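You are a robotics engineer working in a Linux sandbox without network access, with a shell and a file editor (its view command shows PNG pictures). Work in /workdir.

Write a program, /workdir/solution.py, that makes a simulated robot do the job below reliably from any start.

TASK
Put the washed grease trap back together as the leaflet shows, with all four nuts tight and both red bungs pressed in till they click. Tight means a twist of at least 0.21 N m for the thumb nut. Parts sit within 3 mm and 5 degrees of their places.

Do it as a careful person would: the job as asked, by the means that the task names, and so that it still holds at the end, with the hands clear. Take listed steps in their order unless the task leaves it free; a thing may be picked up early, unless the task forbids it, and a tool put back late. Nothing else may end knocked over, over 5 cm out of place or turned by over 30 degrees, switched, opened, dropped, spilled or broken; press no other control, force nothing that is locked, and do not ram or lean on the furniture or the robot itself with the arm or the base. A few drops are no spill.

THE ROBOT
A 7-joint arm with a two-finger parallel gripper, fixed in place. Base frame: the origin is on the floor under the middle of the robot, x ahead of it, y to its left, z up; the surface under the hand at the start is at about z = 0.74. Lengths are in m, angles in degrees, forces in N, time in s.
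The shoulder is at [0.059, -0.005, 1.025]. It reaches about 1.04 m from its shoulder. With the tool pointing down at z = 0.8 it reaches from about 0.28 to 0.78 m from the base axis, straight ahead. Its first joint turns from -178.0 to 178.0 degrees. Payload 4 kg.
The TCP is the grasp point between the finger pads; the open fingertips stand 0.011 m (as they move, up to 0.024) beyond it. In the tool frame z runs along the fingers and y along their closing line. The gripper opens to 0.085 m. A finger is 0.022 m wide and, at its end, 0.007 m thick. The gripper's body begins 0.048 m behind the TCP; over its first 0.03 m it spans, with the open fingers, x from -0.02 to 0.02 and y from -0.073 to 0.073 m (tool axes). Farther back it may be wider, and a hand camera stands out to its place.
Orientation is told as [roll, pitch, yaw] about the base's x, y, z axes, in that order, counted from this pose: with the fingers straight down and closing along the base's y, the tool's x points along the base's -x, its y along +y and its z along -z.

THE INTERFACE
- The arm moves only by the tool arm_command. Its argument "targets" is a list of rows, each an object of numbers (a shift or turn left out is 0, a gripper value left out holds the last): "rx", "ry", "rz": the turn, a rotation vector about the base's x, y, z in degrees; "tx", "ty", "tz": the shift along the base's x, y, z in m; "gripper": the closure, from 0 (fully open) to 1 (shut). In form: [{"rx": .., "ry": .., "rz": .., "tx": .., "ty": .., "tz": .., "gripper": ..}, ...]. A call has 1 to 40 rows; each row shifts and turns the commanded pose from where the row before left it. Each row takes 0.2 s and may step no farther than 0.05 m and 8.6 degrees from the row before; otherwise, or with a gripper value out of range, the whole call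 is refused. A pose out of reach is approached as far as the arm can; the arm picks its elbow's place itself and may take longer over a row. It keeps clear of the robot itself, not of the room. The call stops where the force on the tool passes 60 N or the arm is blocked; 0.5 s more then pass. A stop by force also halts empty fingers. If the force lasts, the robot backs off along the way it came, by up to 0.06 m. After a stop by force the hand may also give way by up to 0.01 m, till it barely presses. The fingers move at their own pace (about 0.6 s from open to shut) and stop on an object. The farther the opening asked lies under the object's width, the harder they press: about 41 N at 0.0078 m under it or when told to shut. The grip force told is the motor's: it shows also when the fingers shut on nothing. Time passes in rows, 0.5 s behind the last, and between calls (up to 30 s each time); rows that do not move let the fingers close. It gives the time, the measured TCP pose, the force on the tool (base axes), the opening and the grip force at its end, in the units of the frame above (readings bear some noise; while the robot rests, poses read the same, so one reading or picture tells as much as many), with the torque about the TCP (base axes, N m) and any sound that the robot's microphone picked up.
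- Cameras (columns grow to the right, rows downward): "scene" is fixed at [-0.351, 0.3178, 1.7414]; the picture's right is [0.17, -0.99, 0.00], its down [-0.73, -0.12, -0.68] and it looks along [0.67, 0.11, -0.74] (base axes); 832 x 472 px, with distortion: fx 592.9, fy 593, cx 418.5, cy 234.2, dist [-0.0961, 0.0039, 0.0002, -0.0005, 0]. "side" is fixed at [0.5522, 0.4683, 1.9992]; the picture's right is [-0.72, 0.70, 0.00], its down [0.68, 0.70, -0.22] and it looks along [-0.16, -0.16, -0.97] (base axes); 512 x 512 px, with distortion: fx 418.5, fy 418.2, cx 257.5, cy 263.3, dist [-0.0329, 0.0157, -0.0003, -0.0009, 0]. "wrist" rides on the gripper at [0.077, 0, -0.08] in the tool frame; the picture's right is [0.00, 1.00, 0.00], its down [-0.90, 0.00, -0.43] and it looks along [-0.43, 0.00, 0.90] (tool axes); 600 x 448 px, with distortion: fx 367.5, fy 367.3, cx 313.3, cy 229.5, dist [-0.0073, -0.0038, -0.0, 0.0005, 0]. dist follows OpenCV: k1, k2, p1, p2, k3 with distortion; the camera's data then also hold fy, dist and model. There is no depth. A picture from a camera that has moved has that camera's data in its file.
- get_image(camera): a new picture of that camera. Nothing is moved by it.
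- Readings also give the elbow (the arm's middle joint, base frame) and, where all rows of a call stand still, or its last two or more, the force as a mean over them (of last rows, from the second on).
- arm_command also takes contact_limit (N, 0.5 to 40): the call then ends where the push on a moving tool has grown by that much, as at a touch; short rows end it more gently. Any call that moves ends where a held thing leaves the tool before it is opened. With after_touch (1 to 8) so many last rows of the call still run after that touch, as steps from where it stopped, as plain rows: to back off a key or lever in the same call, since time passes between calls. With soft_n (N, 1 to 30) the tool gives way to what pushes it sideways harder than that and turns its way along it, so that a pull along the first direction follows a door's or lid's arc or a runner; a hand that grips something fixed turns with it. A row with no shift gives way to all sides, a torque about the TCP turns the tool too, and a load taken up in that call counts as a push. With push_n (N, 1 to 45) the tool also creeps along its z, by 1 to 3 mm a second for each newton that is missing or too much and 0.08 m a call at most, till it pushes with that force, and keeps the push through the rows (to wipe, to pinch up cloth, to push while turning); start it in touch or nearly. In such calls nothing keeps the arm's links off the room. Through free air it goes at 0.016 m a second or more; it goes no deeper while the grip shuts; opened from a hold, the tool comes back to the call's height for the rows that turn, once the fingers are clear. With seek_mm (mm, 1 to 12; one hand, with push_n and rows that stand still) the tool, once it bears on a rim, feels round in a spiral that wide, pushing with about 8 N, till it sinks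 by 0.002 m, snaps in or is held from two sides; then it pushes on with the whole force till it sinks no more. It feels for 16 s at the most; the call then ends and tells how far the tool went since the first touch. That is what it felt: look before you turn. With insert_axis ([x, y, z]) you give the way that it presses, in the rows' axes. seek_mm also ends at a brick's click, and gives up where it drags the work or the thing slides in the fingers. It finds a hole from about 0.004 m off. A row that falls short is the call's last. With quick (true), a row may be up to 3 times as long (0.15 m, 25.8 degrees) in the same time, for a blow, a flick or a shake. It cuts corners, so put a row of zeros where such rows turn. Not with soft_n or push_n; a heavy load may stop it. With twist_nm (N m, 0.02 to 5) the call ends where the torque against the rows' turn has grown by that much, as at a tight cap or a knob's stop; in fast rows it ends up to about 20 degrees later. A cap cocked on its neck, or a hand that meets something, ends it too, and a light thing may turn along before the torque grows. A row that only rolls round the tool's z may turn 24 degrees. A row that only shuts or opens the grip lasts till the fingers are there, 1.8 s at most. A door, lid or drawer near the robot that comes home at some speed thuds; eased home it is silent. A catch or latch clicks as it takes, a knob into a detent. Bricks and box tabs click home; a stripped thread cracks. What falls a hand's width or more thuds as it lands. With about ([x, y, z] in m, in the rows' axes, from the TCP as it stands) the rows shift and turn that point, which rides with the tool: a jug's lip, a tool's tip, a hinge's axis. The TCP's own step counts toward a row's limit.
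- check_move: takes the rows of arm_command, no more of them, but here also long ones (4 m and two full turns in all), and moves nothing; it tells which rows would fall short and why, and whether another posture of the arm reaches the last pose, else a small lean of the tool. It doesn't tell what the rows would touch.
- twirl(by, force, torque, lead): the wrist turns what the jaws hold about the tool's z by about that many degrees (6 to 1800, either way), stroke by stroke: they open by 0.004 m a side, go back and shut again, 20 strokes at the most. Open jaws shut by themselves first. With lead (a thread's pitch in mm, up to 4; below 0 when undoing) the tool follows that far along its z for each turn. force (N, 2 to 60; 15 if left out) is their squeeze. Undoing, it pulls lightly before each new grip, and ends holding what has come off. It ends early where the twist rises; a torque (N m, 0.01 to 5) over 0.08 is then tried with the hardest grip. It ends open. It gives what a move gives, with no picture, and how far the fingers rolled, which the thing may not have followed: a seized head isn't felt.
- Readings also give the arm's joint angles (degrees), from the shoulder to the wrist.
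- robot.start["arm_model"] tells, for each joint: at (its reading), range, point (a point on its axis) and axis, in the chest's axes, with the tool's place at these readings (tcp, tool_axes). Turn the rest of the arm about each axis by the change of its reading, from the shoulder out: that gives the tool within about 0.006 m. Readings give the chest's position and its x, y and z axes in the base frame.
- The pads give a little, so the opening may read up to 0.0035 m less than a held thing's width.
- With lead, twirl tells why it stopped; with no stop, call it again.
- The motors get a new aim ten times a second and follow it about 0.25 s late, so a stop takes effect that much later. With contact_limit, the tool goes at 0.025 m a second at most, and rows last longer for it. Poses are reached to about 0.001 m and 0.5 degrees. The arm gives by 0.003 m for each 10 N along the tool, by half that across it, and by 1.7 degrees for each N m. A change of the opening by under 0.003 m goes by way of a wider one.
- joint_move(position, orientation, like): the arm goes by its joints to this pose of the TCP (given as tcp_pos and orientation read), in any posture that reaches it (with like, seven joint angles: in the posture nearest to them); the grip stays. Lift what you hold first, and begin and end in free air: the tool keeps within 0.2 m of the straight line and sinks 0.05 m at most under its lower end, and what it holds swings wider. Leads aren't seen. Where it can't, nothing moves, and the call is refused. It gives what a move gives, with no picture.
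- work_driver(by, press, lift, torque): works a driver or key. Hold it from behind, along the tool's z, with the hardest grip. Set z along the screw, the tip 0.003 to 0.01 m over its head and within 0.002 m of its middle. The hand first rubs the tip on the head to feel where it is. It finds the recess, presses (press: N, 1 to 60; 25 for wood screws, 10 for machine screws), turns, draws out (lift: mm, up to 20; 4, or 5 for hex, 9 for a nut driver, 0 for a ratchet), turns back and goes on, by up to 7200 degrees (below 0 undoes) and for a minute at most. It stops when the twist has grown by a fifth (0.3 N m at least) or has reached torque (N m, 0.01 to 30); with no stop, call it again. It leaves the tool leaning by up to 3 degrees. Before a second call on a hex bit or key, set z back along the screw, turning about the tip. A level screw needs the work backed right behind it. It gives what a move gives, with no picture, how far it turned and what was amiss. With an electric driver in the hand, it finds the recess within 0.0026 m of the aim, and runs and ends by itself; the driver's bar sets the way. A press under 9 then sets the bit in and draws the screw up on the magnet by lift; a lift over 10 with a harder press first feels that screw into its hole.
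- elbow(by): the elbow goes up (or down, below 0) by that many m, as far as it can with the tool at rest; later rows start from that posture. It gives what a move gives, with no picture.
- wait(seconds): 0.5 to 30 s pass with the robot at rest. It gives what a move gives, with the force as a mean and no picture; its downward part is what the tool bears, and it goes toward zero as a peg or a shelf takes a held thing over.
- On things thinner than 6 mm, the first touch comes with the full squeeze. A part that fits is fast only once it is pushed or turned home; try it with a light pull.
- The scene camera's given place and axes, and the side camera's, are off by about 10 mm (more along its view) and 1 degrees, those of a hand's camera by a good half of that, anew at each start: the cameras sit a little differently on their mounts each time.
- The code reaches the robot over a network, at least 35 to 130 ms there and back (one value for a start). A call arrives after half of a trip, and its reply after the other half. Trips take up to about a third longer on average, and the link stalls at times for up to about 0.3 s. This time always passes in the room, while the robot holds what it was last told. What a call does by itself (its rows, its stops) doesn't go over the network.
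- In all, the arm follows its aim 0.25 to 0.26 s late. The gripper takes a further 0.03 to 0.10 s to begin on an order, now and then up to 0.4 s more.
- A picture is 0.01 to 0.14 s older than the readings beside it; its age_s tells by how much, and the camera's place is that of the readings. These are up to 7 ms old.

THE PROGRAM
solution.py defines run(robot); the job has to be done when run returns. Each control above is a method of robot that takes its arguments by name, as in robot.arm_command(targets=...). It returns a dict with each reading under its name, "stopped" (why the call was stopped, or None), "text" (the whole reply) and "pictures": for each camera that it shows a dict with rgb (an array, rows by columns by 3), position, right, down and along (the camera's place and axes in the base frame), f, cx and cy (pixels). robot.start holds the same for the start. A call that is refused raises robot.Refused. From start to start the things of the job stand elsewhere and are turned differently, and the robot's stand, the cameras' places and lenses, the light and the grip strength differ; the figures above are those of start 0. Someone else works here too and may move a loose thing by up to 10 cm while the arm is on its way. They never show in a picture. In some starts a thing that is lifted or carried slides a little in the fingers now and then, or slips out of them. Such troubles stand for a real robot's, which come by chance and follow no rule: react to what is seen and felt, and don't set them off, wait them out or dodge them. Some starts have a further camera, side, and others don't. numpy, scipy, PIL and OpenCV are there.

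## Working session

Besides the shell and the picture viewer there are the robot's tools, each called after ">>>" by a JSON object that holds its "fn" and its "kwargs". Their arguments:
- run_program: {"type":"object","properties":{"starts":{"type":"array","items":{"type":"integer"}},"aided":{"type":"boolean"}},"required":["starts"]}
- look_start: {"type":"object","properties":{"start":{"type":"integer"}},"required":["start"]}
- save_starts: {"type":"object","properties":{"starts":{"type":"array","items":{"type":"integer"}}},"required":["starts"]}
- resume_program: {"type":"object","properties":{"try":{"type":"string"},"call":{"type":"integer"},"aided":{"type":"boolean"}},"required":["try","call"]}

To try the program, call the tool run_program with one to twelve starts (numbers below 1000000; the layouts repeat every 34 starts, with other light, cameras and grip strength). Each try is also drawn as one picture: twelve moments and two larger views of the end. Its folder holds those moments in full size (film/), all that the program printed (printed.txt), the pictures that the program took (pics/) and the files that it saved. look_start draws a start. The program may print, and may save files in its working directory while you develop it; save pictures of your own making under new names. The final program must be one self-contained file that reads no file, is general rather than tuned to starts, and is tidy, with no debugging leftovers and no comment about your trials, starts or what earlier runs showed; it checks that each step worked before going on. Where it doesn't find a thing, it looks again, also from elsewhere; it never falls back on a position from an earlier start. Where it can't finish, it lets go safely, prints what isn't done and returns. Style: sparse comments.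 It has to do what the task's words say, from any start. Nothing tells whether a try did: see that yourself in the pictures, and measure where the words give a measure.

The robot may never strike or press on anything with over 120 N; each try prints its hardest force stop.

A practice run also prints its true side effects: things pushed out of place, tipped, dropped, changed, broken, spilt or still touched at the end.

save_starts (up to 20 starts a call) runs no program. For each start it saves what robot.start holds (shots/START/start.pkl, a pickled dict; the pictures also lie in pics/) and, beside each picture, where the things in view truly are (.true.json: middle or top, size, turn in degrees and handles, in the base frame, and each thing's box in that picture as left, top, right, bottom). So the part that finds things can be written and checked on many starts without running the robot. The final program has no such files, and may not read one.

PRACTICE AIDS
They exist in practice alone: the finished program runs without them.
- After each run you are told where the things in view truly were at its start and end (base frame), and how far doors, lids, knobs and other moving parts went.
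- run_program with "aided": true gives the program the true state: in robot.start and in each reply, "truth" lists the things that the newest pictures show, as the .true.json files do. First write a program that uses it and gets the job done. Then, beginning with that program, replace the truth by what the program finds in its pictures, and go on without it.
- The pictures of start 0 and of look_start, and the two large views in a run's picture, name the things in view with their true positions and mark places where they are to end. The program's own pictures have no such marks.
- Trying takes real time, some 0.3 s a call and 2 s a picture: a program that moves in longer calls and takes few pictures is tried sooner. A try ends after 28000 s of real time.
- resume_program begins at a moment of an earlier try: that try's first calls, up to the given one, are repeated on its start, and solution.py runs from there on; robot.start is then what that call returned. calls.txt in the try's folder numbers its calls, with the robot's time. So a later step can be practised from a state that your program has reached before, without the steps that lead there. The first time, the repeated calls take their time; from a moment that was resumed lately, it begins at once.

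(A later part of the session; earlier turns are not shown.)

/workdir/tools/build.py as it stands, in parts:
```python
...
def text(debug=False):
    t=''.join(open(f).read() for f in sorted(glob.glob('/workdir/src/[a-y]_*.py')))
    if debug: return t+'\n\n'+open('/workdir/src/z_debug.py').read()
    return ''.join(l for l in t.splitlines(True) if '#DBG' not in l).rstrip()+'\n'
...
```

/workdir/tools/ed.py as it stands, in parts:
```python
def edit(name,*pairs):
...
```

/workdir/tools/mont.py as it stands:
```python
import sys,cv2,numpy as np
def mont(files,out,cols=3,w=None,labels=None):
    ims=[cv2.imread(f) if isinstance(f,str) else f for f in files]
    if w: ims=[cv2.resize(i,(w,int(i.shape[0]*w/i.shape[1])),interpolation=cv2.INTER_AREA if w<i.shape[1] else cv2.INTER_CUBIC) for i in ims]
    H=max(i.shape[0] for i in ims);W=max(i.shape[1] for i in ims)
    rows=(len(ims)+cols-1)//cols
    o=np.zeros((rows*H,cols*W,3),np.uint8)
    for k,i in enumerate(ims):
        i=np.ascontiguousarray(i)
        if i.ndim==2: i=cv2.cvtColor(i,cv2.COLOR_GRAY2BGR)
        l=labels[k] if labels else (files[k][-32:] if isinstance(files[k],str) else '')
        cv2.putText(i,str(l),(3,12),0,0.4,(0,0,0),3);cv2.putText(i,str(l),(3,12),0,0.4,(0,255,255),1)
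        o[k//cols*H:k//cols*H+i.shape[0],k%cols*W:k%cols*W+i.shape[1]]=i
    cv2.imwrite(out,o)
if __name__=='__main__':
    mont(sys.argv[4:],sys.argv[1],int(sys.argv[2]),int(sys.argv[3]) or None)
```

```bash
cd /workdir && cat src/f_hand.py
```

```text
# ---------------------------------------------------------------- ways to hold the parts

TILTS = (0, -8, 8, -16, 16, -24, 24, -32, 32, -40, 40, -48, -56)
SPARES = (18 * MM, 7 * MM)
LET_GO = 5 * MM
SQUEEZE = 9 * MM


def leaning(tilt):
    return abs(tilt) * (0.2 if tilt > 0 else 0.12)


class Hold:
    """Where the pads meet a part (mm): its width there, the band of heights that bears and the fingertips' heights."""

    def __init__(self, width, band, tips, yaw=0, slides=(0,), rolls=(0,)):
        self.width, self.band, self.tips = width * MM, np.array(band) * MM, np.array(tips) * MM
        self.yaw, self.slides, self.rolls = yaw, np.array(slides) * MM, rolls

    def grasp(self, tilt, tip, slide=0.0, roll=0.0):
        """The tool's pose in the part's frame, with the bearing patch of the pads on the part's axis."""
        axes = tool_axes(0, tilt, roll)
        pad = apply(axes, grid(np.linspace(-11, 11, 12) * MM, [0], tip_length(self.width) - np.arange(37) * MM))
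        lift = tip - pad[:, 2].min()
        patch = pad[(pad[:, 2] + lift >= self.band[0]) & (pad[:, 2] + lift <= self.band[1])].mean(0)
        return turn(Z * self.yaw) @ shift((slide - patch[0], -patch[1], lift)) @ axes

    def weakness(self, grasp):
        """The cost of bearing on only a short length of a round part, allowing for a miss of 2 mm."""
        x, _, z = apply(inverse(grasp), grid((-2 * MM, 2 * MM), [0], np.arange(*self.band, 0.25 * MM))).T
        bite = 0.25 * ((np.abs(x) < 11 * MM) & (z < tip_length(self.width))).reshape(2, -1).sum(1).min()
        return 5 * max(0.0, 7 - bite) if bite >= 3 else np.inf


PLATE_SLIDES, SMALL_SLIDES = (0, -20, 20, -40, 40), (0, -3, 3, -6, 6)
HOLDS = {
    STANDPIPE: Hold(31.7, (30, 66), (40, 48)),
    CARTRIDGE: Hold(25, (72, 88), (66,)),
    BELL: Hold(15.6, (44, 66), (46.5,)),
    ORANGE: Hold(4, (0, 102), (74, 82), 90, PLATE_SLIDES),
    BLUE: Hold(4, (0, 102), (82, 88), 90),
    BLACK: Hold(4, (78, 102), (82, 88), 90, PLATE_SLIDES),
    BASKET: Hold(5.8, (94, 100), (80,), 90, rolls=(0, -15, 15, -30, 30)),
    LID: Hold(9.4, (34, 43), (20,), rolls=(0, -15, 15, -30, 30)),
    COLLAR: Hold(17.5, (0, 9), (1.3,), slides=SMALL_SLIDES),
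    NUT: Hold(27.5, (4, 15), (1.8, 5, 9), slides=SMALL_SLIDES),
    BUNG: Hold(31.3, (9, 21), (8.5, 11, 15), slides=SMALL_SLIDES),
}
SQUAT = (COLLAR, NUT, BUNG)


@functools.lru_cache(None)
def grasps_for(shape, angle):
    """Grasps with which a part can be set down tipped by an angle, each with its cost, the plainest first."""
    hold = HOLDS[shape]
    if angle:
        axis, tip = shift(Z * hold.band.mean()) @ turn(-Y * angle), tip_length(hold.width)
        grasps = [(leaning(tilt) + 0.6 * abs(x) + 0.3 * (12 - depth), axis @ tool_axes(0, tilt) @ shift((x * MM, 0, depth * MM - tip)))
                  for tilt, x, depth in grid(TILTS, (0, -4, 4, -8, 8), (1, 3, 5, 8, 12))]
        room = clearance([grasp for _, grasp in grasps], hand_balls(hold.width + 4 * MM), [Thing(shape, np.eye(4))])
        grasps = itertools.compress(grasps, room > 0)
    else:
        grasps = [(leaning(tilt) + 0.2 * abs(roll) + (0.6 * abs(slide) + tip - hold.tips[0]) / MM, hold.grasp(tilt, tip, slide, roll))
                  for tilt, tip, slide, roll in grid(TILTS, hold.tips, hold.slides, hold.rolls)]
    grasps = [(cost + (0 if shape.period else hold.weakness(grasp)), grasp) for cost, grasp in grasps]
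    return sorted((pair for pair in grasps if np.isfinite(pair[0])), key=first)


def spins(shape):
    return np.array([turn(Z * yaw) for yaw in range(0, 360, shape.period or 10)])


def crowding(room):
    return np.where(room > 0, 30 * ramp(room, 8 * MM, 0) ** 2 + 3 * ramp(room, 0.02, 0), np.inf)


class Seat:
    """Where a part belongs (mm, in its base's frame) and at which heights above that it may catch on the way down."""

    def __init__(self, shape, base, x, y, z, gates, mark=None, angle=0):
        self.shape, self.base, self.mark, self.angle = shape, base, mark, angle
        self.local, self.gates = shift(np.array([x, y, z]) * MM), np.array(gates) * MM

    @property
    def pose(self):
        return self.base.pose @ self.local

    @property
    def targets(self):
        if not self.angle:
            return self.pose @ spins(self.shape)
        return np.array([self.pose @ turn(Z * yaw) @ resting(self.shape, self.angle) for yaw in (70, 90, 110, 250, 270, 290)])

    @property
    def hover(self):
        return self.gates[0] + 12 * MM

    @property
    def perches(self):
        return [apply(self.pose, Z * height) for height in (0, *self.gates)]


Plan = collections.namedtuple("Plan", "cost thing seat grasp opening drag", defaults=(np.inf, *[None] * 5))


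def nudges_for(seat):
    """Small shifts to try, nearest first, where a part catches on its way in."""
    if seat.shape in (ORANGE, BLUE, BLACK):
        steps = [(x, y, yaw) for size in (1, 2) for x, y, yaw in
                 size * np.array([(0, 1.8, 0), (0, -1.8, 0), (2, 0, 0), (-2, 0, 0), (0, 0, 1.5), (0, 0, -1.5)])]
    else:
        size = 1.2 if seat.mark or seat.shape is LID else 2
        steps = [*circle(6) * size, *circle(12) * 2 * size]
        if seat.shape is LID:
            steps[6:6] = [(*step[:2], yaw) for step in (0 * X, *circle(4) * size) for yaw in (-0.5, 0.5)]
    return [seat.pose @ stand(x * MM, y * MM, 0, yaw) @ inverse(seat.pose) for x, y, yaw in [0 * X, *steps]]


# ---------------------------------------------------------------- picking and placing

class Hand:
    def __init__(self, scene):
        self.scene, self.arm = scene, scene.arm
        self.shape = self.grip = self.trace = self.origin = self.dropped = None

    def costs(self, poses, heights, balls, things):
        """How awkward it is to come straight down to each tool pose; infinite where it cannot be done."""
        top = raised(poses, max(heights))
        cost = self.arm.strain(poses, 5 * MM) + self.arm.strain(top, 0.04) / 2
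        cost += np.maximum(norm(self.arm.wrist(top)) - FARTHEST, 0) / MM
        fine = np.isfinite(cost)
        if fine.any():
            path = np.concatenate([raised(poses[fine], height) for height in heights])
            cost[fine] += crowding(clearance(path, balls, things, 0.02).reshape(len(heights), -1).min(0))
        return cost

    def placing_costs(self, seat, grasp):
        poses = seat.targets @ grasp
        balls = hand_balls(HOLDS[seat.shape].width + 2 * LET_GO * (seat.shape is NUT))
        cost = self.costs(poses, np.linspace(0, seat.hover, int(seat.hover / 0.03) + 2), balls, self.scene.things())
        if seat.shape is NUT and seat.mark:
            room = np.array([turning_room(cost, index) for index in range(len(cost))])
            cost = np.where(room >= 50, 1500 / (np.minimum(room, 240) + 1), np.inf)
        return poses, cost

    def plan_move(self, thing, seat, toll, best):
        """The best grasp both to take a thing and to seat it, if with the toll that beats the best plan so far."""
        hold, others = HOLDS[thing.shape], self.scene.things(thing)
        for oddness, grasp in grasps_for(thing.shape, seat.angle):
            grasps, placing = spins(thing.shape) @ grasp, None
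            axes = (thing.pose @ grasps)[:, 2]
            grasps = grasps[(axes[:, 2] < -0.45) & (np.abs(axes[:, 1]) < (0.6 if thing.shape.period else 0.1))]
            for extra, spare in zip((0, 4), SPARES):
                if toll + oddness + extra >= best.cost or not len(grasps):
                    break
                if placing is None:
                    placing = self.placing_costs(seat, grasp)[1].min()
                base = toll + oddness + extra + placing
                if base < best.cost:
                    balls = np.vstack([hand_balls(hold.width + spare), hand_balls(hold.width)])
                    cost = base + self.costs(thing.pose @ grasps, (0, 0.012, 0.035, 0.06), balls, others)
                    if cost.min() < best.cost:
                        best = Plan(cost.min(), thing, seat, grasps[cost.argmin()], hold.width + spare)
        return best

    def plan_detour(self, thing, toll, best):
        """A move to a free spot, on which a fallen part is also turned toward upright."""
        for angle in (0, 30, -30, 90, -90, 180):
            if abs(angle) < slant(thing.pose) + 20 and (abs(angle) != 30 or thing.shape is COLLAR):
                for spot in self.free_spots(thing):
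                    seat = Seat(thing.shape, spot, 0, 0, 0, [20], angle=angle)
                    best = self.plan_move(thing, seat, toll + 10 + 0.7 * abs(angle), best)
        return best

    def plan_drag(self, thing, seat, toll, best):
        """A slide of a small part into the open, under the shut fingers, after which it can be taken."""
        others = self.scene.things(thing)
        steps, table = circle(16) * 0.022, inverse(self.scene.bench.pose)
        paths = thing.middle + steps[:, None] * np.linspace(0, 1, 6)[:, None]
        low, high = (np.min([other.distance(paths + Z * rise, thing.bottom + 2 * MM + rise) for other in others], axis=0)
                     for rise in (0, 0.05))
        radius = thing.shape.solids[:, 3].max()
        free = (low.min(1) > np.minimum(low[:, 0] - MM, radius)) & (apply(table, paths[:, -1])[:, 0] > radius + 5 * MM)
        room = np.minimum(low[:, -1], 0.035) + 0.5 * np.minimum(high[:, -1], 0.08)
        for step in steps[free][np.argsort(-room[free])][:4:3]:
            moved, bound = Thing(thing.shape, shift(step) @ thing.pose), Plan(best.cost)
            after = self.plan_detour(moved, toll + 12, self.plan_move(moved, seat, 12, bound))
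            if after.thing or np.isinf(best.cost):
                pose = self.fingertip_pose(np.r_[thing.middle[:2], thing.spans()[1].max()] + step / 8, others, step)
                if pose is not None:
                    best = Plan(min(after.cost, 500), thing, grasp=pose, drag=step)
        return best

    def plan(self, parts, seat):
        """The next move toward getting one of the parts onto the seat."""
        best, toll = Plan(), np.inf
        for oddness, grasp in grasps_for(seat.shape, 0):
            if oddness < toll:
                toll = min(toll, oddness + self.placing_costs(seat, grasp)[1].min())
        for thing in parts:
            best = self.plan_move(thing, seat, 0, best)
        for thing in parts:
            if best.cost > toll + 10 and not thing.shape.period:
                best = self.plan_detour(thing, toll, best)
            if best.cost > toll + 12 and thing.shape in SQUAT:
                best = self.plan_drag(thing, seat, toll, best)
        if not best.thing:
            raise Failed("the hand cannot get at it")
        return best

    def fingertip_pose(self, point, others, step=0 * X):
        """The tool's pose with the shut fingers' end on a point, from where they can also move by a step."""
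        options = []
        for tilt in TILTS:
            end = X * 0.01 * np.sign(tilt) + Z * tip_length(0)
            poses = shift(point) @ spins(BUNG) @ tool_axes(0, tilt) @ shift(-end)
            cost = sum(self.costs(shift(way) @ poses, (3 * MM, 0.03), hand_balls(0), others) for way in (0 * X, step))
            options.append((cost.min() + 2 * leaning(tilt), poses[cost.argmin()]))
        cost, pose = min(options, key=first)
        return pose if np.isfinite(cost) else None

    def drag(self, pose, step):
        arm = self.arm
        self.scene.travel(raised(pose, 0.03), 0.0)
        if not arm.settle(raised(pose, 4 * MM)) and arm.feel(raised(pose, -5 * MM), 2.5):
            arm.follow([], rest=3, push_n=2.5)
            arm.follow([shift(step) @ arm.aim], step=3 * MM, push_n=2.5)
        self.back_off(0.06)

    def pick(self, thing, grasp, opening):
        """Takes a thing; false if it turns out not to be where it was."""
        arm, scene, width = self.arm, self.scene, HOLDS[thing.shape].width
        scene.travel(raised(thing.pose @ grasp, 0.06), opening)
        views = []
        for height in (0.03, 0, 0):
            views.append(scene.look())
            seen = scene.refine(thing, views)
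            if not seen or norm(seen.middle - thing.middle) > 5 * MM:
                return self.back_off(0.07)
            thing.pose = seen.pose
            if height and thing.shape in SQUAT:
                scene.track_trays(views, (14, 8, 4))
                if clearance([thing.pose @ grasp], hand_balls(opening), scene.trays())[0] < 0:
                    return self.back_off(0.07)
            goal = raised(thing.pose @ grasp, height)
            if norm(goal[:3, 3] - arm.pose[:3, 3]) > 0.7 * MM and arm.feel(goal, 4, 2):
                if arm.pose[2, 3] > goal[2, 3] + 1.5 * MM:
                    return self.back_off(0.07)
        arm.set_gap(max(0.0, width - SQUEEZE))
        if abs(arm.gap - width) > 2.5 * MM:
            arm.set_gap(opening)
            return self.back_off(0.07)
        scene.loose.remove(thing)
        self.shape = thing.shape
        self.carry(self.squeezed(thing, inverse(grasp)))
        self.origin, self.trace = self.held(), traced(self.held(), scene.look())
        log("grip", arm.gap / MM, arm.reading["grip_force"], len(self.trace.edges), self.held())  #DBG
        if arm.feel(raised(arm.aim, 0.012), 9, 0):
            raise Failed("it is stuck")
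        arm.follow([raised(arm.aim, 0.04)], step=0.015)
        return True

    def carry(self, grip):
        arm, balls, self.grip = self.arm, self.shape.balls, grip
        arm.load, arm.foot = np.c_[apply(grip, balls[:, :3]), balls[:, 3]], grip[:3, 3]
        arm.least_gap = (HOLDS[self.shape].width + arm.asked_gap) / 2

    def squeezed(self, thing, planned):
        """The part's pose in the hand, once the pads have centred and squared it."""
        pinch = Z * HOLDS[thing.shape].band[1]
        drift = apply(inverse(self.arm.pose) @ thing.pose, pinch) - apply(planned, pinch)
        rock = turn_between(planned, inverse(self.arm.pose) @ thing.pose)
        return shift(drift * (1, 0, 1)) @ swing(apply(planned, pinch), rock * Y) @ planned

    def back_off(self, height):
        self.arm.follow([raised(self.arm.aim, height)], step=0.02, rest=2)
        return False

    def held(self):
        return Thing(self.shape, self.arm.pose @ self.grip)

    def tool_for(self, target, height=0.0):
        return raised(target, height) @ inverse(self.grip)

    def height_over(self, target):
        return self.held().place[2] - target[2, 3]

    def check_grip(self, *guesses):
        """Follows the part if it has slid between the pads; returns the view."""
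        view = self.scene.look()
        pinch, across = apply(view.tool, Z * 0.014), view.tool[:3, 1]
        moves = freedom(pinch, (0.4, 0.3, 2), (0.3, 1, 0.3), np.c_[unit(np.cross(across, Z)), across, Z])

        def tried(pose, size=1.0):
            return fit(Thing(self.trace, pose), [view], moves * size, (), (5, 3))

        best, score = _, still = tried(self.held().pose, np.array([0.3, 1, 0.06, 1, 0.1, 1]))
        slid = [raised(swing(pinch, across * rock) @ self.held().pose, -drop * MM)
                for drop, rock in itertools.product((0, 2, -2, 4, 6, 8, 11, 14, 17, 20), (0, -4, 4, -9, 9))]
        for seen, worth in map(tried, [*slid, *guesses]):
            if worth > max(score + 0.02, still + 0.15, 0.3):
                best, score = seen, worth
        log("in hand", (best.place - self.held().place) / MM, slant(best.pose), still, score, self.held())  #DBG
        if score > still:
            self.carry(inverse(view.tool) @ best.pose)
            log("SLID", self.held())  #DBG
        return view

    def bring(self, seat):
        """Carries the held part over its seat; returns the pose that it is to end in."""
        scene = self.scene
        for _ in range(3):
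            poses, cost = self.placing_costs(seat, inverse(self.grip))
            if not np.isfinite(cost.min()):
                raise Failed("it cannot be put in place the way it is held")
            cost += [norm(turn_between(self.arm.aim, pose)) / 200 for pose in poses]
            over = raised(poses[cost.argmin()], seat.hover)
            if seat.mark:
                over = self.arm.drawn_in(shift(Z * 0.012 - unit(over[:3, 0] * (1, 1, 0)) * 0.035) @ over)
            scene.travel(over)
            view = self.check_grip()
            if seat.base is not scene.tank or self.shape is LID or scene.track_tank([view], [self.held()]):
                break
            log("TANK LOST")  #DBG
            scene.find_tank_again()
        if seat.mark:
            self.aim_at_mark(seat, view)
        return seat.targets[cost.argmin()]

    def aim_at_mark(self, seat, view):
        mark = Thing(seat.mark, seat.pose @ shift(-Z * (seat.mark.height if seat.mark is COLLAR else seat.local[2, 3])))
        seen, score = fit(mark, [view], freedom(mark.place, (0.8, 0.8, 0)), [self.held()], (7, 4, 3))
        log("mark", (seen.place - mark.place) / MM, score)  #DBG
        if score > 0.4:
            seat.local = inverse(seat.base.pose) @ shift(seen.place - mark.place) @ seat.pose

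    def lower(self, target, seat, near=2.5 * MM):
        """Lets the part down until it bears, feeling about where it catches; returns the target as it was found."""
        arm = self.arm
        for gate, floor in zip(seat.gates, [*(seat.gates[1:] + 7 * MM), -3 * MM]):
            if self.height_over(target) > gate + 3 * MM:
                arm.settle(self.tool_for(target, gate + 3 * MM))
            for limit in (4, 8, 8, 9):
                if not arm.feel(self.tool_for(target, floor), limit):
                    break
                if self.height_over(target) > near:
                    self.check_grip(*(swing(target[:3, 3], arm.pose[:3, 1] * rock) @ target for rock in range(-9, 10, 3)))
                if self.height_over(target) <= near:
                    return target
                log("caught at", self.height_over(target) / MM, arm.force, self.held())  #DBG
                if self.height_over(target) > gate - 8 * MM and not seat.mark:
                    target = self.peck(target, nudges_for(seat))
                elif self.height_over(target) > gate - 5 * MM and limit > 4:
                    target = self.seek(target)
        return target

    def seek(self, target):
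        arm = self.arm
        arm.follow([], rest=3, push_n=8, seek_mm=4, insert_axis=[0, 0, -1])
        arm.aim = raised(arm.aim, -2 * MM * (not arm.reading["stopped"]))
        arm.follow([raised(arm.aim, 2 * MM)])
        arm.relax()
        log("seek", (self.held().place - target[:3, 3]) / MM, arm.force, self.held())  #DBG
        arm.aim = arm.pose
        return shift((self.held().place - target[:3, 3]) * (1, 1, 0)) @ target

    def peck(self, target, nudges):
        arm, height = self.arm, self.height_over(target)
        for nudge in nudges:
            trial = nudge @ target
            arm.follow([raised(arm.aim, 3 * MM), self.tool_for(trial, height + 3 * MM)], rest=2)
            arm.settle(self.tool_for(trial, height + 2 * MM))
            arm.feel(self.tool_for(trial, height - 4 * MM), 5)
            if self.height_over(target) < height - 2.5 * MM:
                log("pecked in", (trial[:3, 3] - target[:3, 3]) / MM, turn_between(target, trial))  #DBG
                return trial
        raise Failed("it does not go in")

    def release(self):
        self.dropped, self.shape = self.held(), None
        self.arm.unload()
        self.arm.set_gap(HOLDS[self.dropped.shape].width + LET_GO)
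        return self.dropped

    def set_down(self, seat):
        self.arm.feel(self.tool_for(self.bring(seat), -0.01), 3)
        return self.release()

    def put_back(self):
        """Returns the held part to where it was taken from, or at least onto whatever is under it."""
        target = self.origin.pose
        try:
            if norm(self.held().place - self.origin.place) > 0.02:
                self.back_off(max(0.0, min(0.13, TABLE + 0.15 - self.held().bottom)))
                self.scene.travel(self.tool_for(target, 0.05))
                self.check_grip()
            self.lower(target, Seat(self.shape, self.origin, 0, 0, 0, [14]), 6 * MM)
        except Slipped:
            pass
        except Failed:
            self.arm.least_gap = -1.0
            self.arm.feel(raised(self.arm.aim, TABLE - self.held().bottom), 3)
        return self.release()

    def free_spots(self, thing):
        """Clear spots on the table or the small tray where a part can be stood, each facing away from the robot."""
        scene, others = self.scene, self.scene.things(thing)
        cells = apply(scene.bench.pose, grid(np.arange(0.08, 0.5, 0.02), np.arange(-0.5, 0.51, 0.02), [0.01]))
        low = np.min([other.distance(cells, TABLE + 6 * MM) for other in others], axis=0) - max(0.016, thing.shape.extent / 2)
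        high = np.min([other.distance(cells + Z * 0.06, TABLE + 0.03) for other in others], axis=0)
        away = cells - self.arm.shoulder
        cost = np.abs(norm(away[:, :2]) - 0.48) - 2 * np.minimum(high, 0.14) - 4 * np.minimum(low, 0.03)
        for tray in scene.trays():
            if tray.shape is not TRAYS[-1]:
                low[tray.distance(cells - Z * 8 * MM) < 0] = 0
        spots = []
        for index in np.argsort(cost):
            if low[index] > 0.01 and len(spots) < 2 and all(norm(cells[index] - spot.place) > 0.1 for spot in spots):
                spots.append(Thing(BENCH, stand(*cells[index, :2], scene.floor_under(cells[index]), heading(away[index]))))
        return spots


def turning_room(cost, index):
    """Degrees that the hand can turn clockwise from one of evenly spaced yaws."""
    clear = np.roll(cost, -index - 1)[::-1] < 25
    return (np.argmin(np.r_[clear, False]) - 1) * 360 / len(cost)
```

```bash
cd /workdir && cat src/g_job.py src/z_debug.py; cat tools/op.sh tools/offplan.py tools/res.py tools/build.py
```

```text
# ---------------------------------------------------------------- the thumb nuts

PITCH = 1.25 * MM
TIGHT = 0.21


class NutDriver:
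    """Runs one nut down its stud in strokes about the stud's axis, leaning where the arm is short."""

    def __init__(self, hand, seat):
        self.hand, self.arm, self.seat = hand, hand.arm, seat
        self.place = self.stance = None

    def turned(self, angle, sink=0.0, step=8.2):
        count = int(abs(angle) / step) + 1
        return [raised(swing(self.place, -Z * angle * t) @ self.arm.aim, -sink * t) for t in np.arange(1, count + 1) / count]

    def room(self):
        poses = np.array([swing(self.place, -Z * angle) @ self.arm.aim for angle in range(10, 271, 10)])
        clear = np.isfinite(self.arm.strain(poses)) & (clearance(poses, hand_balls(0.036), self.hand.scene.things()) > MM)
        return 10 * int(np.argmin(np.r_[clear, False]))

    def start(self, target):
        """Turns the held nut onto the stud until it withstands a light pull."""
        arm, hand = self.arm, self.hand
        for nudge in nudges_for(self.seat)[:7]:
            trial = nudge @ target
            if self.place is not None:
                hand.back_off(0.012)
                hand.check_grip()
                hand.scene.travel(hand.tool_for(trial, 0.02))
            arm.settle(hand.tool_for(trial, 10 * MM))
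            if not arm.feel(hand.tool_for(trial, 2 * MM), 3):
                raise Failed("it missed the stud")
            self.place = hand.held().place
            angle = min(self.room(), 150)
            log("nut touch", (self.place - trial[:3, 3]) / MM, angle, hand.held())  #DBG
            arm.follow([raised(arm.aim, -1.7 * MM)], rest=1)
            arm.follow(self.turned(angle, PITCH * angle / 360), rest=1, twist_nm=0.25)
            self.place, height = hand.held().place, arm.pose[2, 3]
            arm.follow([raised(arm.aim, height + 2.5 * MM - arm.aim[2, 3])], rest=2)
            log("pull", arm.force, (arm.pose[2, 3] - height) / MM, hand.held())  #DBG
            if arm.pose[2, 3] < height + MM:
                arm.follow([raised(arm.aim, -2.5 * MM)])
                return
        raise Failed("it does not take the thread")

    def centre(self):
        nut, scene = Thing(NUT, shift(self.place)), self.hand.scene
        seen, score = fit(nut, [scene.look()], freedom(self.place, (2, 2, 0)), (), (8, 4, 3))
        log("centre", (seen.place - self.place) / MM, score, seen)  #DBG
        if score > 0.45:
            self.place = seen.place

    def best_stance(self):
        """The grasp, about the nut's foot, from which the longest stroke can be made."""
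        options = []
        for tilt in TILTS:
            poses, cost = self.hand.placing_costs(self.seat, HOLDS[NUT].grasp(tilt, MM))
            options.append((cost.min() + 0.15 * abs(tilt), shift(-self.seat.pose[:3, 3]) @ poses[cost.argmin()]))
        return min(options, key=first)[1]

    def stroke(self, angle, squeeze, twist, step=8.2):
        """Grips, turns, opens and goes back; returns whether the twist was reached, and the angle turned."""
        arm, width = self.arm, HOLDS[NUT].width
        arm.set_gap(width - squeeze)
        if abs(arm.gap - width) > 2 * MM:
            raise Failed("it came off the stud")
        begin, left = arm.aim, max(0.0, self.place[2] - self.seat.pose[2, 3])
        stop = arm.follow(self.turned(angle, min(left, PITCH * angle / 360), step), twist_nm=twist)
        if stop:
            angle = (10 - turn_between(begin, arm.pose)[2]) % 360 - 10
        log("stroke", twist, angle, bool(stop), arm.force, arm.gap / MM, left / MM, Thing(NUT, shift(self.place)))  #DBG
        self.place = self.place - Z * min(left, PITCH * angle / 360)
        astray = norm(arm.force[:2]) > 4
        arm.set_gap(0.038)
        arm.follow([*self.turned(-angle)[:-1], shift(self.place) @ self.stance], rest=2)
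        if astray:
            self.centre()
            arm.settle(shift(self.place) @ self.stance)
        return "torque" in (stop or ""), angle

    def run_down(self):
        """Spins the nut down with a light grip, then pulls it tight; true once it has withstood the twist twice."""
        self.stance = self.best_stance()
        self.hand.back_off(0.025)
        self.hand.scene.travel(raised(shift(self.place) @ self.stance, 0.025), 0.038)
        self.centre()
        self.arm.settle(shift(self.place) @ self.stance)
        length, total, resisted = max(30, self.room() // 30 * 30), 0, False
        while total < 1.7 * FREE_RUN:
            firm = resisted or total + length / 2 > FREE_RUN
            resisted, angle = self.stroke(length, SQUEEZE if firm else 3.5 * MM, 0.18 if firm else 0.14)
            total += max(angle, 30)
            if firm and resisted:
                for twist in TIGHT + np.array([0.09, 0.05, 0.025, 0.01]):
                    if all(self.stroke(min(length, 60), SQUEEZE, float(twist), 6.1)[0] for _ in range(2)):
                        log("NOTE tight", twist, total)  #DBG
                        return True
        return False


# ---------------------------------------------------------------- the job

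def leaflet_steps(tank):
    over_rim = RIM - 7
    steps = [Seat(STANDPIPE, tank, SOCKETS["standpipe"], 0, 7, [over_rim, 18]),
             Seat(CARTRIDGE, tank, SOCKETS["cartridge"], 0, 7, [over_rim, 18]),
             Seat(BELL, tank, SOCKETS["standpipe"], 0, 39, [RIM - 39, 34])]
    steps += [Seat(shape, tank, SLOTS[shape.colour], 0, 7, [over_rim, 93]) for shape in (ORANGE, BLUE, BLACK)]
    steps += [Seat(BASKET, tank, -89.5, 0, 7, [over_rim]), Seat(LID, tank, 0, 0, RIM, [20])]
    steps += [Seat(COLLAR, tank, x, y, RIM + 3, [17], STUD) for x, y in STUDS]
    steps += [Seat(NUT, tank, x, y, RIM + 12, [8], COLLAR) for x, y in STUDS[[0, 3, 1, 2]]]
    return steps + [Seat(BUNG, tank, x, 0, RIM + 1.4, [7], PORT) for x in PORTS]


class Job:
    def __init__(self, robot):
        self.arm = Arm(robot)
        self.scene = Scene(self.arm)
        self.hand = Hand(self.scene)
        self.steps = None

    def fetch(self, seat):
        """Gets a part for the seat into the hand, first moving it into the open or upright where that is needed."""
        scene, hand = self.scene, self.hand
        for _ in range(10):
            if not any(thing.shape is seat.shape for thing in scene.loose):
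                scene.take_stock([seat.shape], [], FLAT)
            parts = [thing for thing in scene.loose if thing.shape is seat.shape]
            if not parts:
                raise Failed("it is nowhere to be seen")
            plan = hand.plan(parts, seat)
            thing = plan.thing
            describe(plan, seat)  #DBG
            if plan.drag is not None:
                hand.drag(plan.grasp, plan.drag)
            elif hand.pick(thing, plan.grasp, plan.opening):
                if plan.seat is seat:
                    return
                thing = hand.set_down(plan.seat)
                hand.back_off(0.06)
            scene.find_again(thing)
        raise Failed("it could not be picked up")

    def clicked(self):
        return "snap" in self.arm.heard or "click" in self.arm.heard

    def press_bung(self, seat):
        """Presses on the bung's head with the shut fingers until it clicks."""
        arm, hand = self.arm, self.hand
        pose = hand.fingertip_pose(apply(seat.pose, Z * BUNG.height), self.scene.things())
        for force in (25, 40):
            if pose is not None and not self.clicked():
                hand.back_off(0.04)
                self.scene.travel(raised(pose, 0.025), 0.0)
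                arm.settle(raised(pose, 0.01))
                arm.feel(raised(pose, -0.016), force)
                log("pressed", arm.heard, (arm.pose[:3, 3] - pose[:3, 3]) / MM)  #DBG
        return self.clicked()

    def fit_part(self, seat):
        """Seats the held part and lets it go; true if it was felt to be home."""
        hand = self.hand
        target = hand.bring(seat)
        self.arm.heard = ""
        if seat.shape is NUT:
            driver = NutDriver(hand, seat)
            driver.start(target)
            hand.release()
            return driver.run_down()
        near = 6 * MM if seat.shape is BUNG else 2.5 * MM
        height = hand.height_over(hand.lower(target, seat, near))
        log("seated", height / MM, self.arm.force, hand.held())  #DBG
        if height > max(near, seat.gates[-1] - 5 * MM):
            raise Failed("it does not go in")
        hand.release()
        return self.press_bung(seat) if seat.shape is BUNG else abs(height) < near

    def attempt(self, seat):
        """One go at fitting a part; returns what went wrong, or None."""
        scene, hand = self.scene, self.hand
        hand.dropped = None
        try:
            self.fetch(seat)
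            felt, fault = self.fit_part(seat), "it is not home"
        except Failed as failure:
            log("NOTE fault", str(failure), hand.shape and hand.held())  #DBG
            felt, fault = False, str(failure)
            if hand.shape:
                hand.release() if isinstance(failure, Slipped) else hand.put_back()
        if not hand.dropped:
            return fault
        hand.back_off(max(0.07, min(seat.hover, 0.97 - self.arm.pose[2, 3])))
        if norm((hand.dropped.place - seat.pose[:3, 3])[:2]) < 0.02:
            views = [scene.look()]
            if seat.shape is not LID:
                scene.track_tank(views, [Thing(seat.shape, seat.pose)])
            thing = Thing(seat.shape, seat.pose)
            if (felt or seat.shape not in (NUT, BUNG)) and scene.confirm(thing, views, 1 if felt else 2):
                scene.mounted.append(thing)
                return None
            log("NOT CONFIRMED")  #DBG
        scene.find_again(hand.dropped, seat.perches)
        return fault

    def mount(self, seat):
        log("=====", seat.shape.name)  #DBG
        for _ in range(5):
            fault = self.attempt(seat)
            if not fault:
                return
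        raise Failed(f"{seat.shape.name}: {fault}")

    def do(self):
        self.scene.survey()
        self.steps = leaflet_steps(self.scene.tank)
        self.work()

    def work(self):
        while self.steps:
            snapshot(self)  #DBG
            self.mount(self.steps[0])
            self.steps.pop(0)


def run(robot):
    Job(robot).do()
# ================= debug layer
import pickle, time, traceback, base64
class D: robot=None; job=None; calls=0; views=[]; truth=[]; t=0; snaps=[]; pic=None; f=None; hist=[]
RESUME=None
def _true(th):
    c=[t for t in D.truth if th.shape.name.split()[0] in t['name'].split()]
    if not c: return '<?>'
    t=min(c,key=lambda t:norm(th.middle-t['centre']));e=(th.middle-t['centre'])*1000
    return '<err %.1f %.1f %.1f t%d>'%(*e,t['tilt']) if norm(e)<60 else '<far>'
def _fmt(a):
    if isinstance(a,Thing): return _true(a)
    if isinstance(a,(float,np.floating)): return '%.3g'%a if abs(a)>=.1 else '%.3f'%a
    if isinstance(a,(list,tuple,np.ndarray)): return '['+' '.join(_fmt(x) for x in a)+']'
    return str(a)
def log(*a): print('%d v%d %.0fs'%(D.calls,len(D.views)-1,D.t),*map(_fmt,a))
def describe(p,seat):
    t=p.thing
    if p.drag is not None: return log('NOTE chosen DRAG',p.cost,p.drag/MM,t.middle,slant(t.pose))
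    w=t.pose@p.grasp
    log(('' if p.seat is seat else 'NOTE via %d '%p.seat.angle)+'chosen',p.cost,'tilt',int(round(np.degrees(np.arcsin(-w[2,0])))),p.grasp[:3,3]/MM,p.opening/MM,t.middle,slant(t.pose))
def trace(arm,rows,limits):
    r=arm.reading;heard=''.join(l for l in r['text'].splitlines() if 'heard' in l)
    D.f.write('%d %.1f n%d %s p%s miss%s %s F%s T%s g%.1f/%.0f j%s %s %s\n'%(D.calls,r['t'],len(rows),limits or '',r['tcp_pos'],np.round((arm.pose[:3,3]-arm.aim[:3,3])*1000,1),np.round(turn_between(arm.aim,arm.pose),1),arm.force,r['torque'],arm.gap*1000,r['grip_force'],np.round(r['joint angles']).astype(int),heard,r['stopped'] or ''))
    s=r['stopped'] or ''.join(l for l in r['text'].splitlines() if 'out of reach' in l)[44:]
    if heard or (s and 'changed by as much' not in s and 'torque grew' not in s): log('!!',heard,s[:150],arm.force,arm.gap*1000)
def _dump(L): return [(t.shape.name,TRAYS.index(t.shape) if t.shape in TRAYS else 0,t.pose) for t in L if t]
def _load(L):
    S={s.name:s for s in (*PARTS,TANK,LEAFLET,BENCH)}
    return [Thing(TRAYS[i] if n=='tray' else S[n],p) for n,i,p in L]
def keep(arm,view):
    h=D.job.hand
    D.views.append(dict({k:v for k,v in D.pic.items() if k!='rgb'},call=D.calls,tool=view.tool,gap=view.gap,things=_dump(D.job.scene.things()),truth=D.truth,held=h.shape and (h.shape.name,h.grip)))
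def snapshot(job):
    s=job.scene
    D.snaps.append(dict(call=D.calls,tank=s.tank.pose,fixtures=_dump(s.fixtures),loose=_dump(s.loose),mounted=_dump(s.mounted),left=len(job.steps),offset=job.arm.camera.offset,white=job.arm.camera.white,aim=job.arm.aim,asked=job.arm.asked_gap,model=D.robot.start['arm_model']))
class Spy:
    def __init__(s,r): s.r=r;s.start=dict(r.start);s.Refused=r.Refused
    def __getattr__(s,n):
        def f(**k):
            r=getattr(s.r,n)(**k);D.calls+=1;D.t=r.get('t',D.t)
            if r.get('truth'): D.truth=r['truth'];D.hist.append((D.calls,D.t,r.get('tcp_pos'),r.get('orientation'),r.get('finger_gap'),r['truth']))
            if n=='get_image': D.pic=r['pictures'][k['camera']]
            return r
        return f
_init=Job.__init__
def _spy_init(self,robot): D.job=self;_init(self,robot)
Job.__init__=_spy_init
_run=run
def run(robot):
    D.robot=Spy(robot);D.f=open('trace.txt','w');t0=time.time()
    try:
        if RESUME:
            r=D.robot.wait(seconds=.5);st=D.st=min(pickle.loads(base64.b64decode(RESUME)),key=lambda s:norm(s['aim'][:3,3]-r['tcp_pos']));D.calls=st['call']+1;D.robot.start=dict(r,arm_model=st['model'])
            def survey(s):
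                a=s.arm;a.camera.offset,a.camera.white,a.aim,a.asked_gap=st['offset'],st['white'],st['aim'],st['asked']
                s.tank=Thing(TANK,st['tank']);s.fixtures,s.loose,s.mounted=(_load(st[k]) for k in ('fixtures','loose','mounted'));s.bench=s.fixtures[0];s.look()
            Scene.survey=survey;steps=leaflet_steps
            globals()['leaflet_steps']=lambda tank:steps(tank)[-st['left']:][:st.get('count',99)]
        _run(D.robot)
    except Exception: log('EXC',traceback.format_exc())
    D.f.close();c=D.job.arm.camera
    pickle.dump(dict(views=D.views,snaps=D.snaps,offset=c.offset,white=c.white,hist=D.hist),open('log.pkl','wb'))
    print(' '*2600+'.');log('END left',len(D.job.steps or []),'real',time.time()-t0,'cpu',time.process_time())
#!/bin/bash
cd /workdir; L=($(ls v/w[0-9]*.pkl | sed 's/[^0-9]//g' | sort -n)); [ $# -gt 0 ] && L=($@); n=$(( (${#L[@]}+1)/2 ))
(python3 tools/offplan.py ${L[@]:0:$n} > /tmp/o1 2>&1 & python3 tools/offplan.py ${L[@]:$n} > /tmp/o2 2>&1; wait); cat /tmp/o1 /tmp/o2 | sed -E 's/ [a-z]{3}[0-9](\([-0-9,]*\))?( |$)/ /g; s/ [a-z]{3}[0-9](\([-0-9,]*\))?( |$)/ /g;s/ blu13 / /' | cut -c1-300
import sys;sys.path.insert(0,'/workdir/tools')
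import lib,os
from lib import *
out=[];lib.log=lambda *a:out.append(a);lib.trace=lambda *a:None
PL=[];lib.describe=lambda p,seat:PL.append((p,'%.0f'%p.cost+('D' if p.drag is not None else '(%d)'%round(np.degrees(np.arcsin(-(p.thing.pose@p.grasp)[2,0])))+('' if p.seat is seat else 'V%d'%p.seat.angle))))
class Fake:
    def __init__(s,st):
        s.start=pickle.load(open(f'shots/{st}/start.pkl','rb'));s.pose=toolpose(s.start['tcp_pos'],s.start['orientation']);s.gap=.085;s.j7=s.start['joint angles'][6];s.ext=[0,0,180,0]
    def arm_command(s,targets,**k):
        a=s.job.arm
        for r in targets:
            s.pose=shift([r.get(c,0) for c in('tx','ty','tz')])@swing(s.pose[:3,3],[r.get(c,0) for c in('rx','ry','rz')])@s.pose
            if 'gripper' in r: s.gap=max(.085*(1-r['gripper']),s.width)
            st,b,ro=a.posture(s.pose);s.j7+=wrap(ro-s.j7);s.ext=[max(s.ext[0],st*1000),max(s.ext[1],b),min(s.ext[2],b),max(s.ext[3],abs(s.j7))]
        return s.wait()
    Refused=KeyError
    def wait(s,**k):
        return {'tcp_pos':s.pose[:3,3],'orientation':Rotation.from_matrix((s.pose@FINGERS_DOWN)[:3,:3]).as_euler('xyz',degrees=True),'finger_gap':s.gap,'wrist_force':[0,0,0],'torque':[0,0,0],'grip_force':0,'stopped':None,'text':'','joint angles':[0]*6+[s.j7]}
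def world(s):
    r=Fake(s);j=r.job=Job(r);sc=j.scene;T=undump(pickle.load(open(f'v/w{s}.pkl','rb')));r.width=0
    sc.tank=T[0];sc.bench=T[1];sc.fixtures=[t for t in T[1:] if t.shape not in PARTS];sc.loose=[t for t in T if t.shape in PARTS]
    for t in sc.loose:
        if t.shape is not LID: t.pose[2,3]=sc.floor_under(t.middle)
    j.arm.follow([raised(j.arm.aim,1.15-j.arm.aim[2,3])]);sc.look=lambda:None;j.arm.facing=heading(sc.bench.pose[:,0]);h=j.hand
    sc.refine=lambda t,v:t;sc.track_tank=lambda *a:True;sc.track_trays=lambda *a:0;lib.traced=lambda *a:lib.NUT;h.check_grip=lambda:None;h.aim_at_mark=lambda *a:np.eye(4)
    def again(t):
        if t not in sc.loose:
            if slant(t.pose)<40: t.pose=shift(t.middle)
            t.pose=raised(t.pose,sc.floor_under(t.middle+.012*Z)-t.bottom);sc.loose.append(t)
        else: t.pose=shift(PL[-1][0].drag)@t.pose
    sc.find_again=again
    return r,j
HAVE=sorted(int(f[3:-4]) for f in glob.glob('v/w[0-9]*.pkl'))
if __name__=='__main__':
  for s in [int(a) for a in sys.argv[1:]] or HAVE:
    r,j=world(s);sc=j.scene;h=j.hand
    o=f'{s}:';t0=time.time()
    for seat in leaflet_steps(sc.tank):
        if not any(t.shape is seat.shape for t in sc.loose): o+=' none';continue
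        r.width=HOLDS[seat.shape].width;PL.clear();err=''
        try:
            j.fetch(seat);goal=h.bring(seat);h.lower(goal,seat);h.release();h.back_off(max(.07,seat.hover))
        except Failed as e:
            err='!'+str(e)[:16].upper()
            if h.shape: h.release()
            else: sc.loose.remove([t for t in sc.loose if t.shape is seat.shape][0])
        o+=' '+seat.shape.name[:3]+'>'.join(x for _,x in PL).replace('(0)','')+err
        sc.mounted.append(Thing(seat.shape,seat.pose))
    print(o,'t%.0f'%(time.time()-t0),np.round(r.ext).astype(int),flush=True)
# usage: res.py [exp.py] RUN:CALL[:COUNT] ...   builds a debug solution that resumes at these snapshots
import sys,pickle,base64;sys.path.insert(0,'/workdir/tools')
import build
S=[];exp=''
for a in sys.argv[1:]:
    if a.endswith('.py'): exp+=open(a).read();continue
    r,c,*n=a.split(':');L=pickle.load(open('/workdir/runs/%s/log.pkl'%r.replace('_','_start'),'rb'))
    st=min(L['snaps'],key=lambda s:abs(s['call']-int(c)));st['count']=int(n[0]) if n else 99;st['name']=r;S.append(st);print(r,'call',st['call'],'left',st['left'])
open('/workdir/solution.py','w').write(build.text(True).replace('RESUME=None','RESUME=%r'%base64.b64encode(pickle.dumps(S)).decode())+'\n'+exp)
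import glob,sys
def text(debug=False):
    t=''.join(open(f).read() for f in sorted(glob.glob('/workdir/src/[a-y]_*.py')))
    if debug: return t+'\n\n'+open('/workdir/src/z_debug.py').read()
    return ''.join(l for l in t.splitlines(True) if '#DBG' not in l).rstrip()+'\n'
if __name__=='__main__':
    open(sys.argv[2] if len(sys.argv)>2 else '/workdir/solution.py','w').write(text(len(sys.argv)>1 and sys.argv[1]=='debug'))
```

```bash
cd /workdir && cat tools/ed.py tools/lib.py tools/ev.sh tools/pr.sh; python3 -c "import pyflakes" ; python3 - <<'E'
import sys;sys.path.insert(0,'tools')
from ed import edit
edit('g_',"TIGHT = 0.21\n","TIGHT = 0.21\nFREE_RUN = 1800\n")
E
cat > tools/lint.py <<'E'
import ast,sys,builtins,re,collections
sys.path.insert(0,'/workdir/tools')
import build
t=build.text(False);tree=ast.parse(t)
import symtable
top=symtable.symtable(t,'s','exec');G={s.get_name() for s in top.get_symbols() if s.is_assigned() or s.is_imported() or s.is_namespace()}
def walk(tb,path):
    for s in tb.get_symbols():
        n=s.get_name()
        if s.is_global() and s.is_referenced() and n not in G and not hasattr(builtins,n): print('undefined',n,path)
        if tb.get_type()=='function' and s.is_local() and n in G and not n.startswith('_'): print('shadow',n,path)
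        if tb.get_type()=='function' and s.is_local() and not s.is_referenced() and n not in('_','self','.0') and not any(n in [x.get_name() for x in c.get_symbols()] for c in tb.get_children()): print('unused local',n,path)
    for c in tb.get_children(): walk(c,path+'.'+c.get_name())
walk(top,'')
W=collections.Counter(re.findall(r'\w+',t))
for n in ast.walk(tree):
    if isinstance(n,(ast.FunctionDef,ast.ClassDef)) and W[n.name]<2: print('unused def',n.name)
    if isinstance(n,ast.Attribute) and isinstance(n.ctx,ast.Store) and W[n.attr]<2: print('unused attr',n.attr)
for g in G:
    if W[g]<2: print('unused',g)
print('lines',t.count('\n'),'long',[i+1 for i,l in enumerate(t.splitlines()) if len(l)>120])
E
python3 tools/lint.py
```

```text
def edit(name,*pairs):
    import glob
    p=glob.glob(f'/workdir/src/{name}*')[0];t=open(p).read()
    for a,b in zip(pairs[::2],pairs[1::2]):
        if isinstance(a,tuple):
            assert t.count(a[0])==1,(name,a[0],t.count(a[0]));i=t.index(a[0]);j=t.index(a[1],i+len(a[0])) if a[1] else len(t);t=t[:i]+b+t[j:]
        else:
            assert t.count(a)==1,(name,a,t.count(a));t=t.replace(a,b)
    open(p,'w').write(t)
import sys,pickle,time,glob
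sys.path.insert(0,'/workdir/tools')
from mont import mont
for _f in sorted(glob.glob('/workdir/src/[a-y]_*.py')): exec(compile(open(_f).read(),_f,'exec'))
def log(*a): print(*a)
np.set_printoptions(precision=3,suppress=True,linewidth=170)
STARTS=(0,2,4,5,8,11,13,18,22,24,26,29)
def toolpose(p,o):
    T=shift(p);T[:3,:3]=Rotation.from_euler('xyz',o,degrees=True).as_matrix();return T@FINGERS_DOWN
def load(run):
    V=pickle.load(open(f'/workdir/runs/{run}/views.pkl','rb'));cam=Camera()
    views=[View(v,cam,toolpose(v['tcp'],v['ori']),v.get('gap',.085)) for v in V];cam.balance(views)
    T={}
    for v in V:
        for t in v.get('truth') or []: T[(t['name'],tuple(np.round(t['centre'],2)))]=t
    return views,cam,list(T.values())
def draw(view,things,z=1,crop=None,others=None):
    im=view.rgb[...,::-1].astype(np.uint8).copy(); im[view.free==0]//=2; im[view.free==0,0]+=60
    lo=np.zeros(2,int)
    if crop is not None:
        u=view.pixels(view.outline(things[0])[0]);c=(u.min(0)+u.max(0))/2;h=(u.max(0)-u.min(0)).max()/2+15
        lo=np.clip(c-h,0,(560,400)).astype(int);hi=np.clip(c+h,lo+30,view.size).astype(int);im=im[lo[1]:hi[1],lo[0]:hi[0]];z=crop/max(hi-lo)
    im=cv2.resize(im,None,fx=z,fy=z,interpolation=cv2.INTER_CUBIC)
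    for t in things:
        if not len(t.shape.edges): continue
        ok=view.visible_edges(t,[o for o in (things if others is None else others) if o is not t])
        for q in view.pixels(view.outline(t)[0])[ok]: cv2.circle(im,tuple(np.round(((q-lo+.5)*z-.5)*16).astype(int)),14,(255,0,255),-1,cv2.LINE_AA,4)
    return im
def he(cam): return np.r_[cam.offset[:3,3]*1000,turn_between(np.eye(4),cam.offset)]
ALL={s.name:s for s in (TANK,LID,BASKET,ORANGE,BLUE,BLACK,BELL,CARTRIDGE,STANDPIPE,BUNG,NUT,COLLAR,LEAFLET,BENCH)}
def shape_of(t):
    return next(s for n,s in ALL.items() if n.split()[0] in t['name'].split())
def true_thing(t):
    sh=shape_of(t);return Thing(sh,stand(*t['centre'][:2],t['foot_top_z'][0] if not t['tilt'] else t['centre'][2]-sh.height/2,t['yaw']))
def undump(L): return [Thing(TRAYS[i] if n=='tray' else ALL[n],p) for n,i,p in L]
class Run:
    def __init__(s,name):
        s.dir=glob.glob(f'/workdir/runs/{name}*')[0] if '_' not in name else f'/workdir/runs/{name}'
        s.L=pickle.load(open(s.dir+'/log.pkl','rb'));s.cam=Camera();s.cam.offset,s.cam.white=s.L['offset'],s.L['white'];s.M=s.L['views']
        s.files=sorted(glob.glob(s.dir+'/pics/*_wrist.png'),key=lambda f:int(f.split('/')[-1].split('_')[0]))[-len(s.M):]
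    def view(s,i):
        m=s.M[i];rgb=cv2.imread(s.files[i])[...,::-1]
        return View(dict(m,rgb=rgb),s.cam,m['tool'],m['gap'])
    def things(s,i): return undump(s.M[i]['things'])
    def held(s,i):
        h=s.M[i]['held'];return [Thing(ALL[h[0]],s.M[i]['tool']@h[1])] if h else []
#!/bin/bash
for d in /workdir/runs/$1_start${2:-*}; do echo "=== $(basename $d)"; grep -E "${3:-SLID|SLIPPED|find again|NOT CONF|!!|LOST|pecked|seek|Failed|Error|pressed|NOTE}" $d/printed.txt | grep -v -E 'sank and bears|^  ' | sed 's/; the commanded pose is now the measured one//' | cut -c1-130; done
#!/bin/bash
grep -v '^\.\.\.\.' /workdir/runs/$1/printed.txt | grep -v -E '^\s+[~^]+|^  File|^    | spot | tray ' | cut -c1-${2:-200}
shadow hy .Shape.frame
shadow hy .Shape.block
shadow hy .tray_shape
unused local reach .Match.__init__
unused local point .freedom
unused local thing .sights_of
unused local others .sights_of
unused local others .colour_share
unused local thing .Sweep.lambda
unused local but .Scene.things
undefined self .Scene.top
unused local distance .Scene.explore
unused local yaw .Scene.circle_tank
unused local tilt .Scene.circle_tank
unused local sweep .Scene.find_trays
unused local score .Scene.find_trays
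unused local point .Scene.floor_under
unused local heights .Scene.spot_parts
unused local axis .grasps_for
unused local tip .grasps_for
unused local rise .Hand.plan_drag.genexpr
unused local sink .NutDriver.turned
unused def run
unused run
lines 1995 long [992, 1003, 1211, 1243, 1284, 1285, 1324, 1353, 1416, 1421, 1450, 1538, 1700, 1759, 1769, 1795, 1799]Traceback (most recent call last):
  File "<string>", line 1, in <module>
    import pyflakes
ModuleNotFoundError: No module named 'pyflakes'
```

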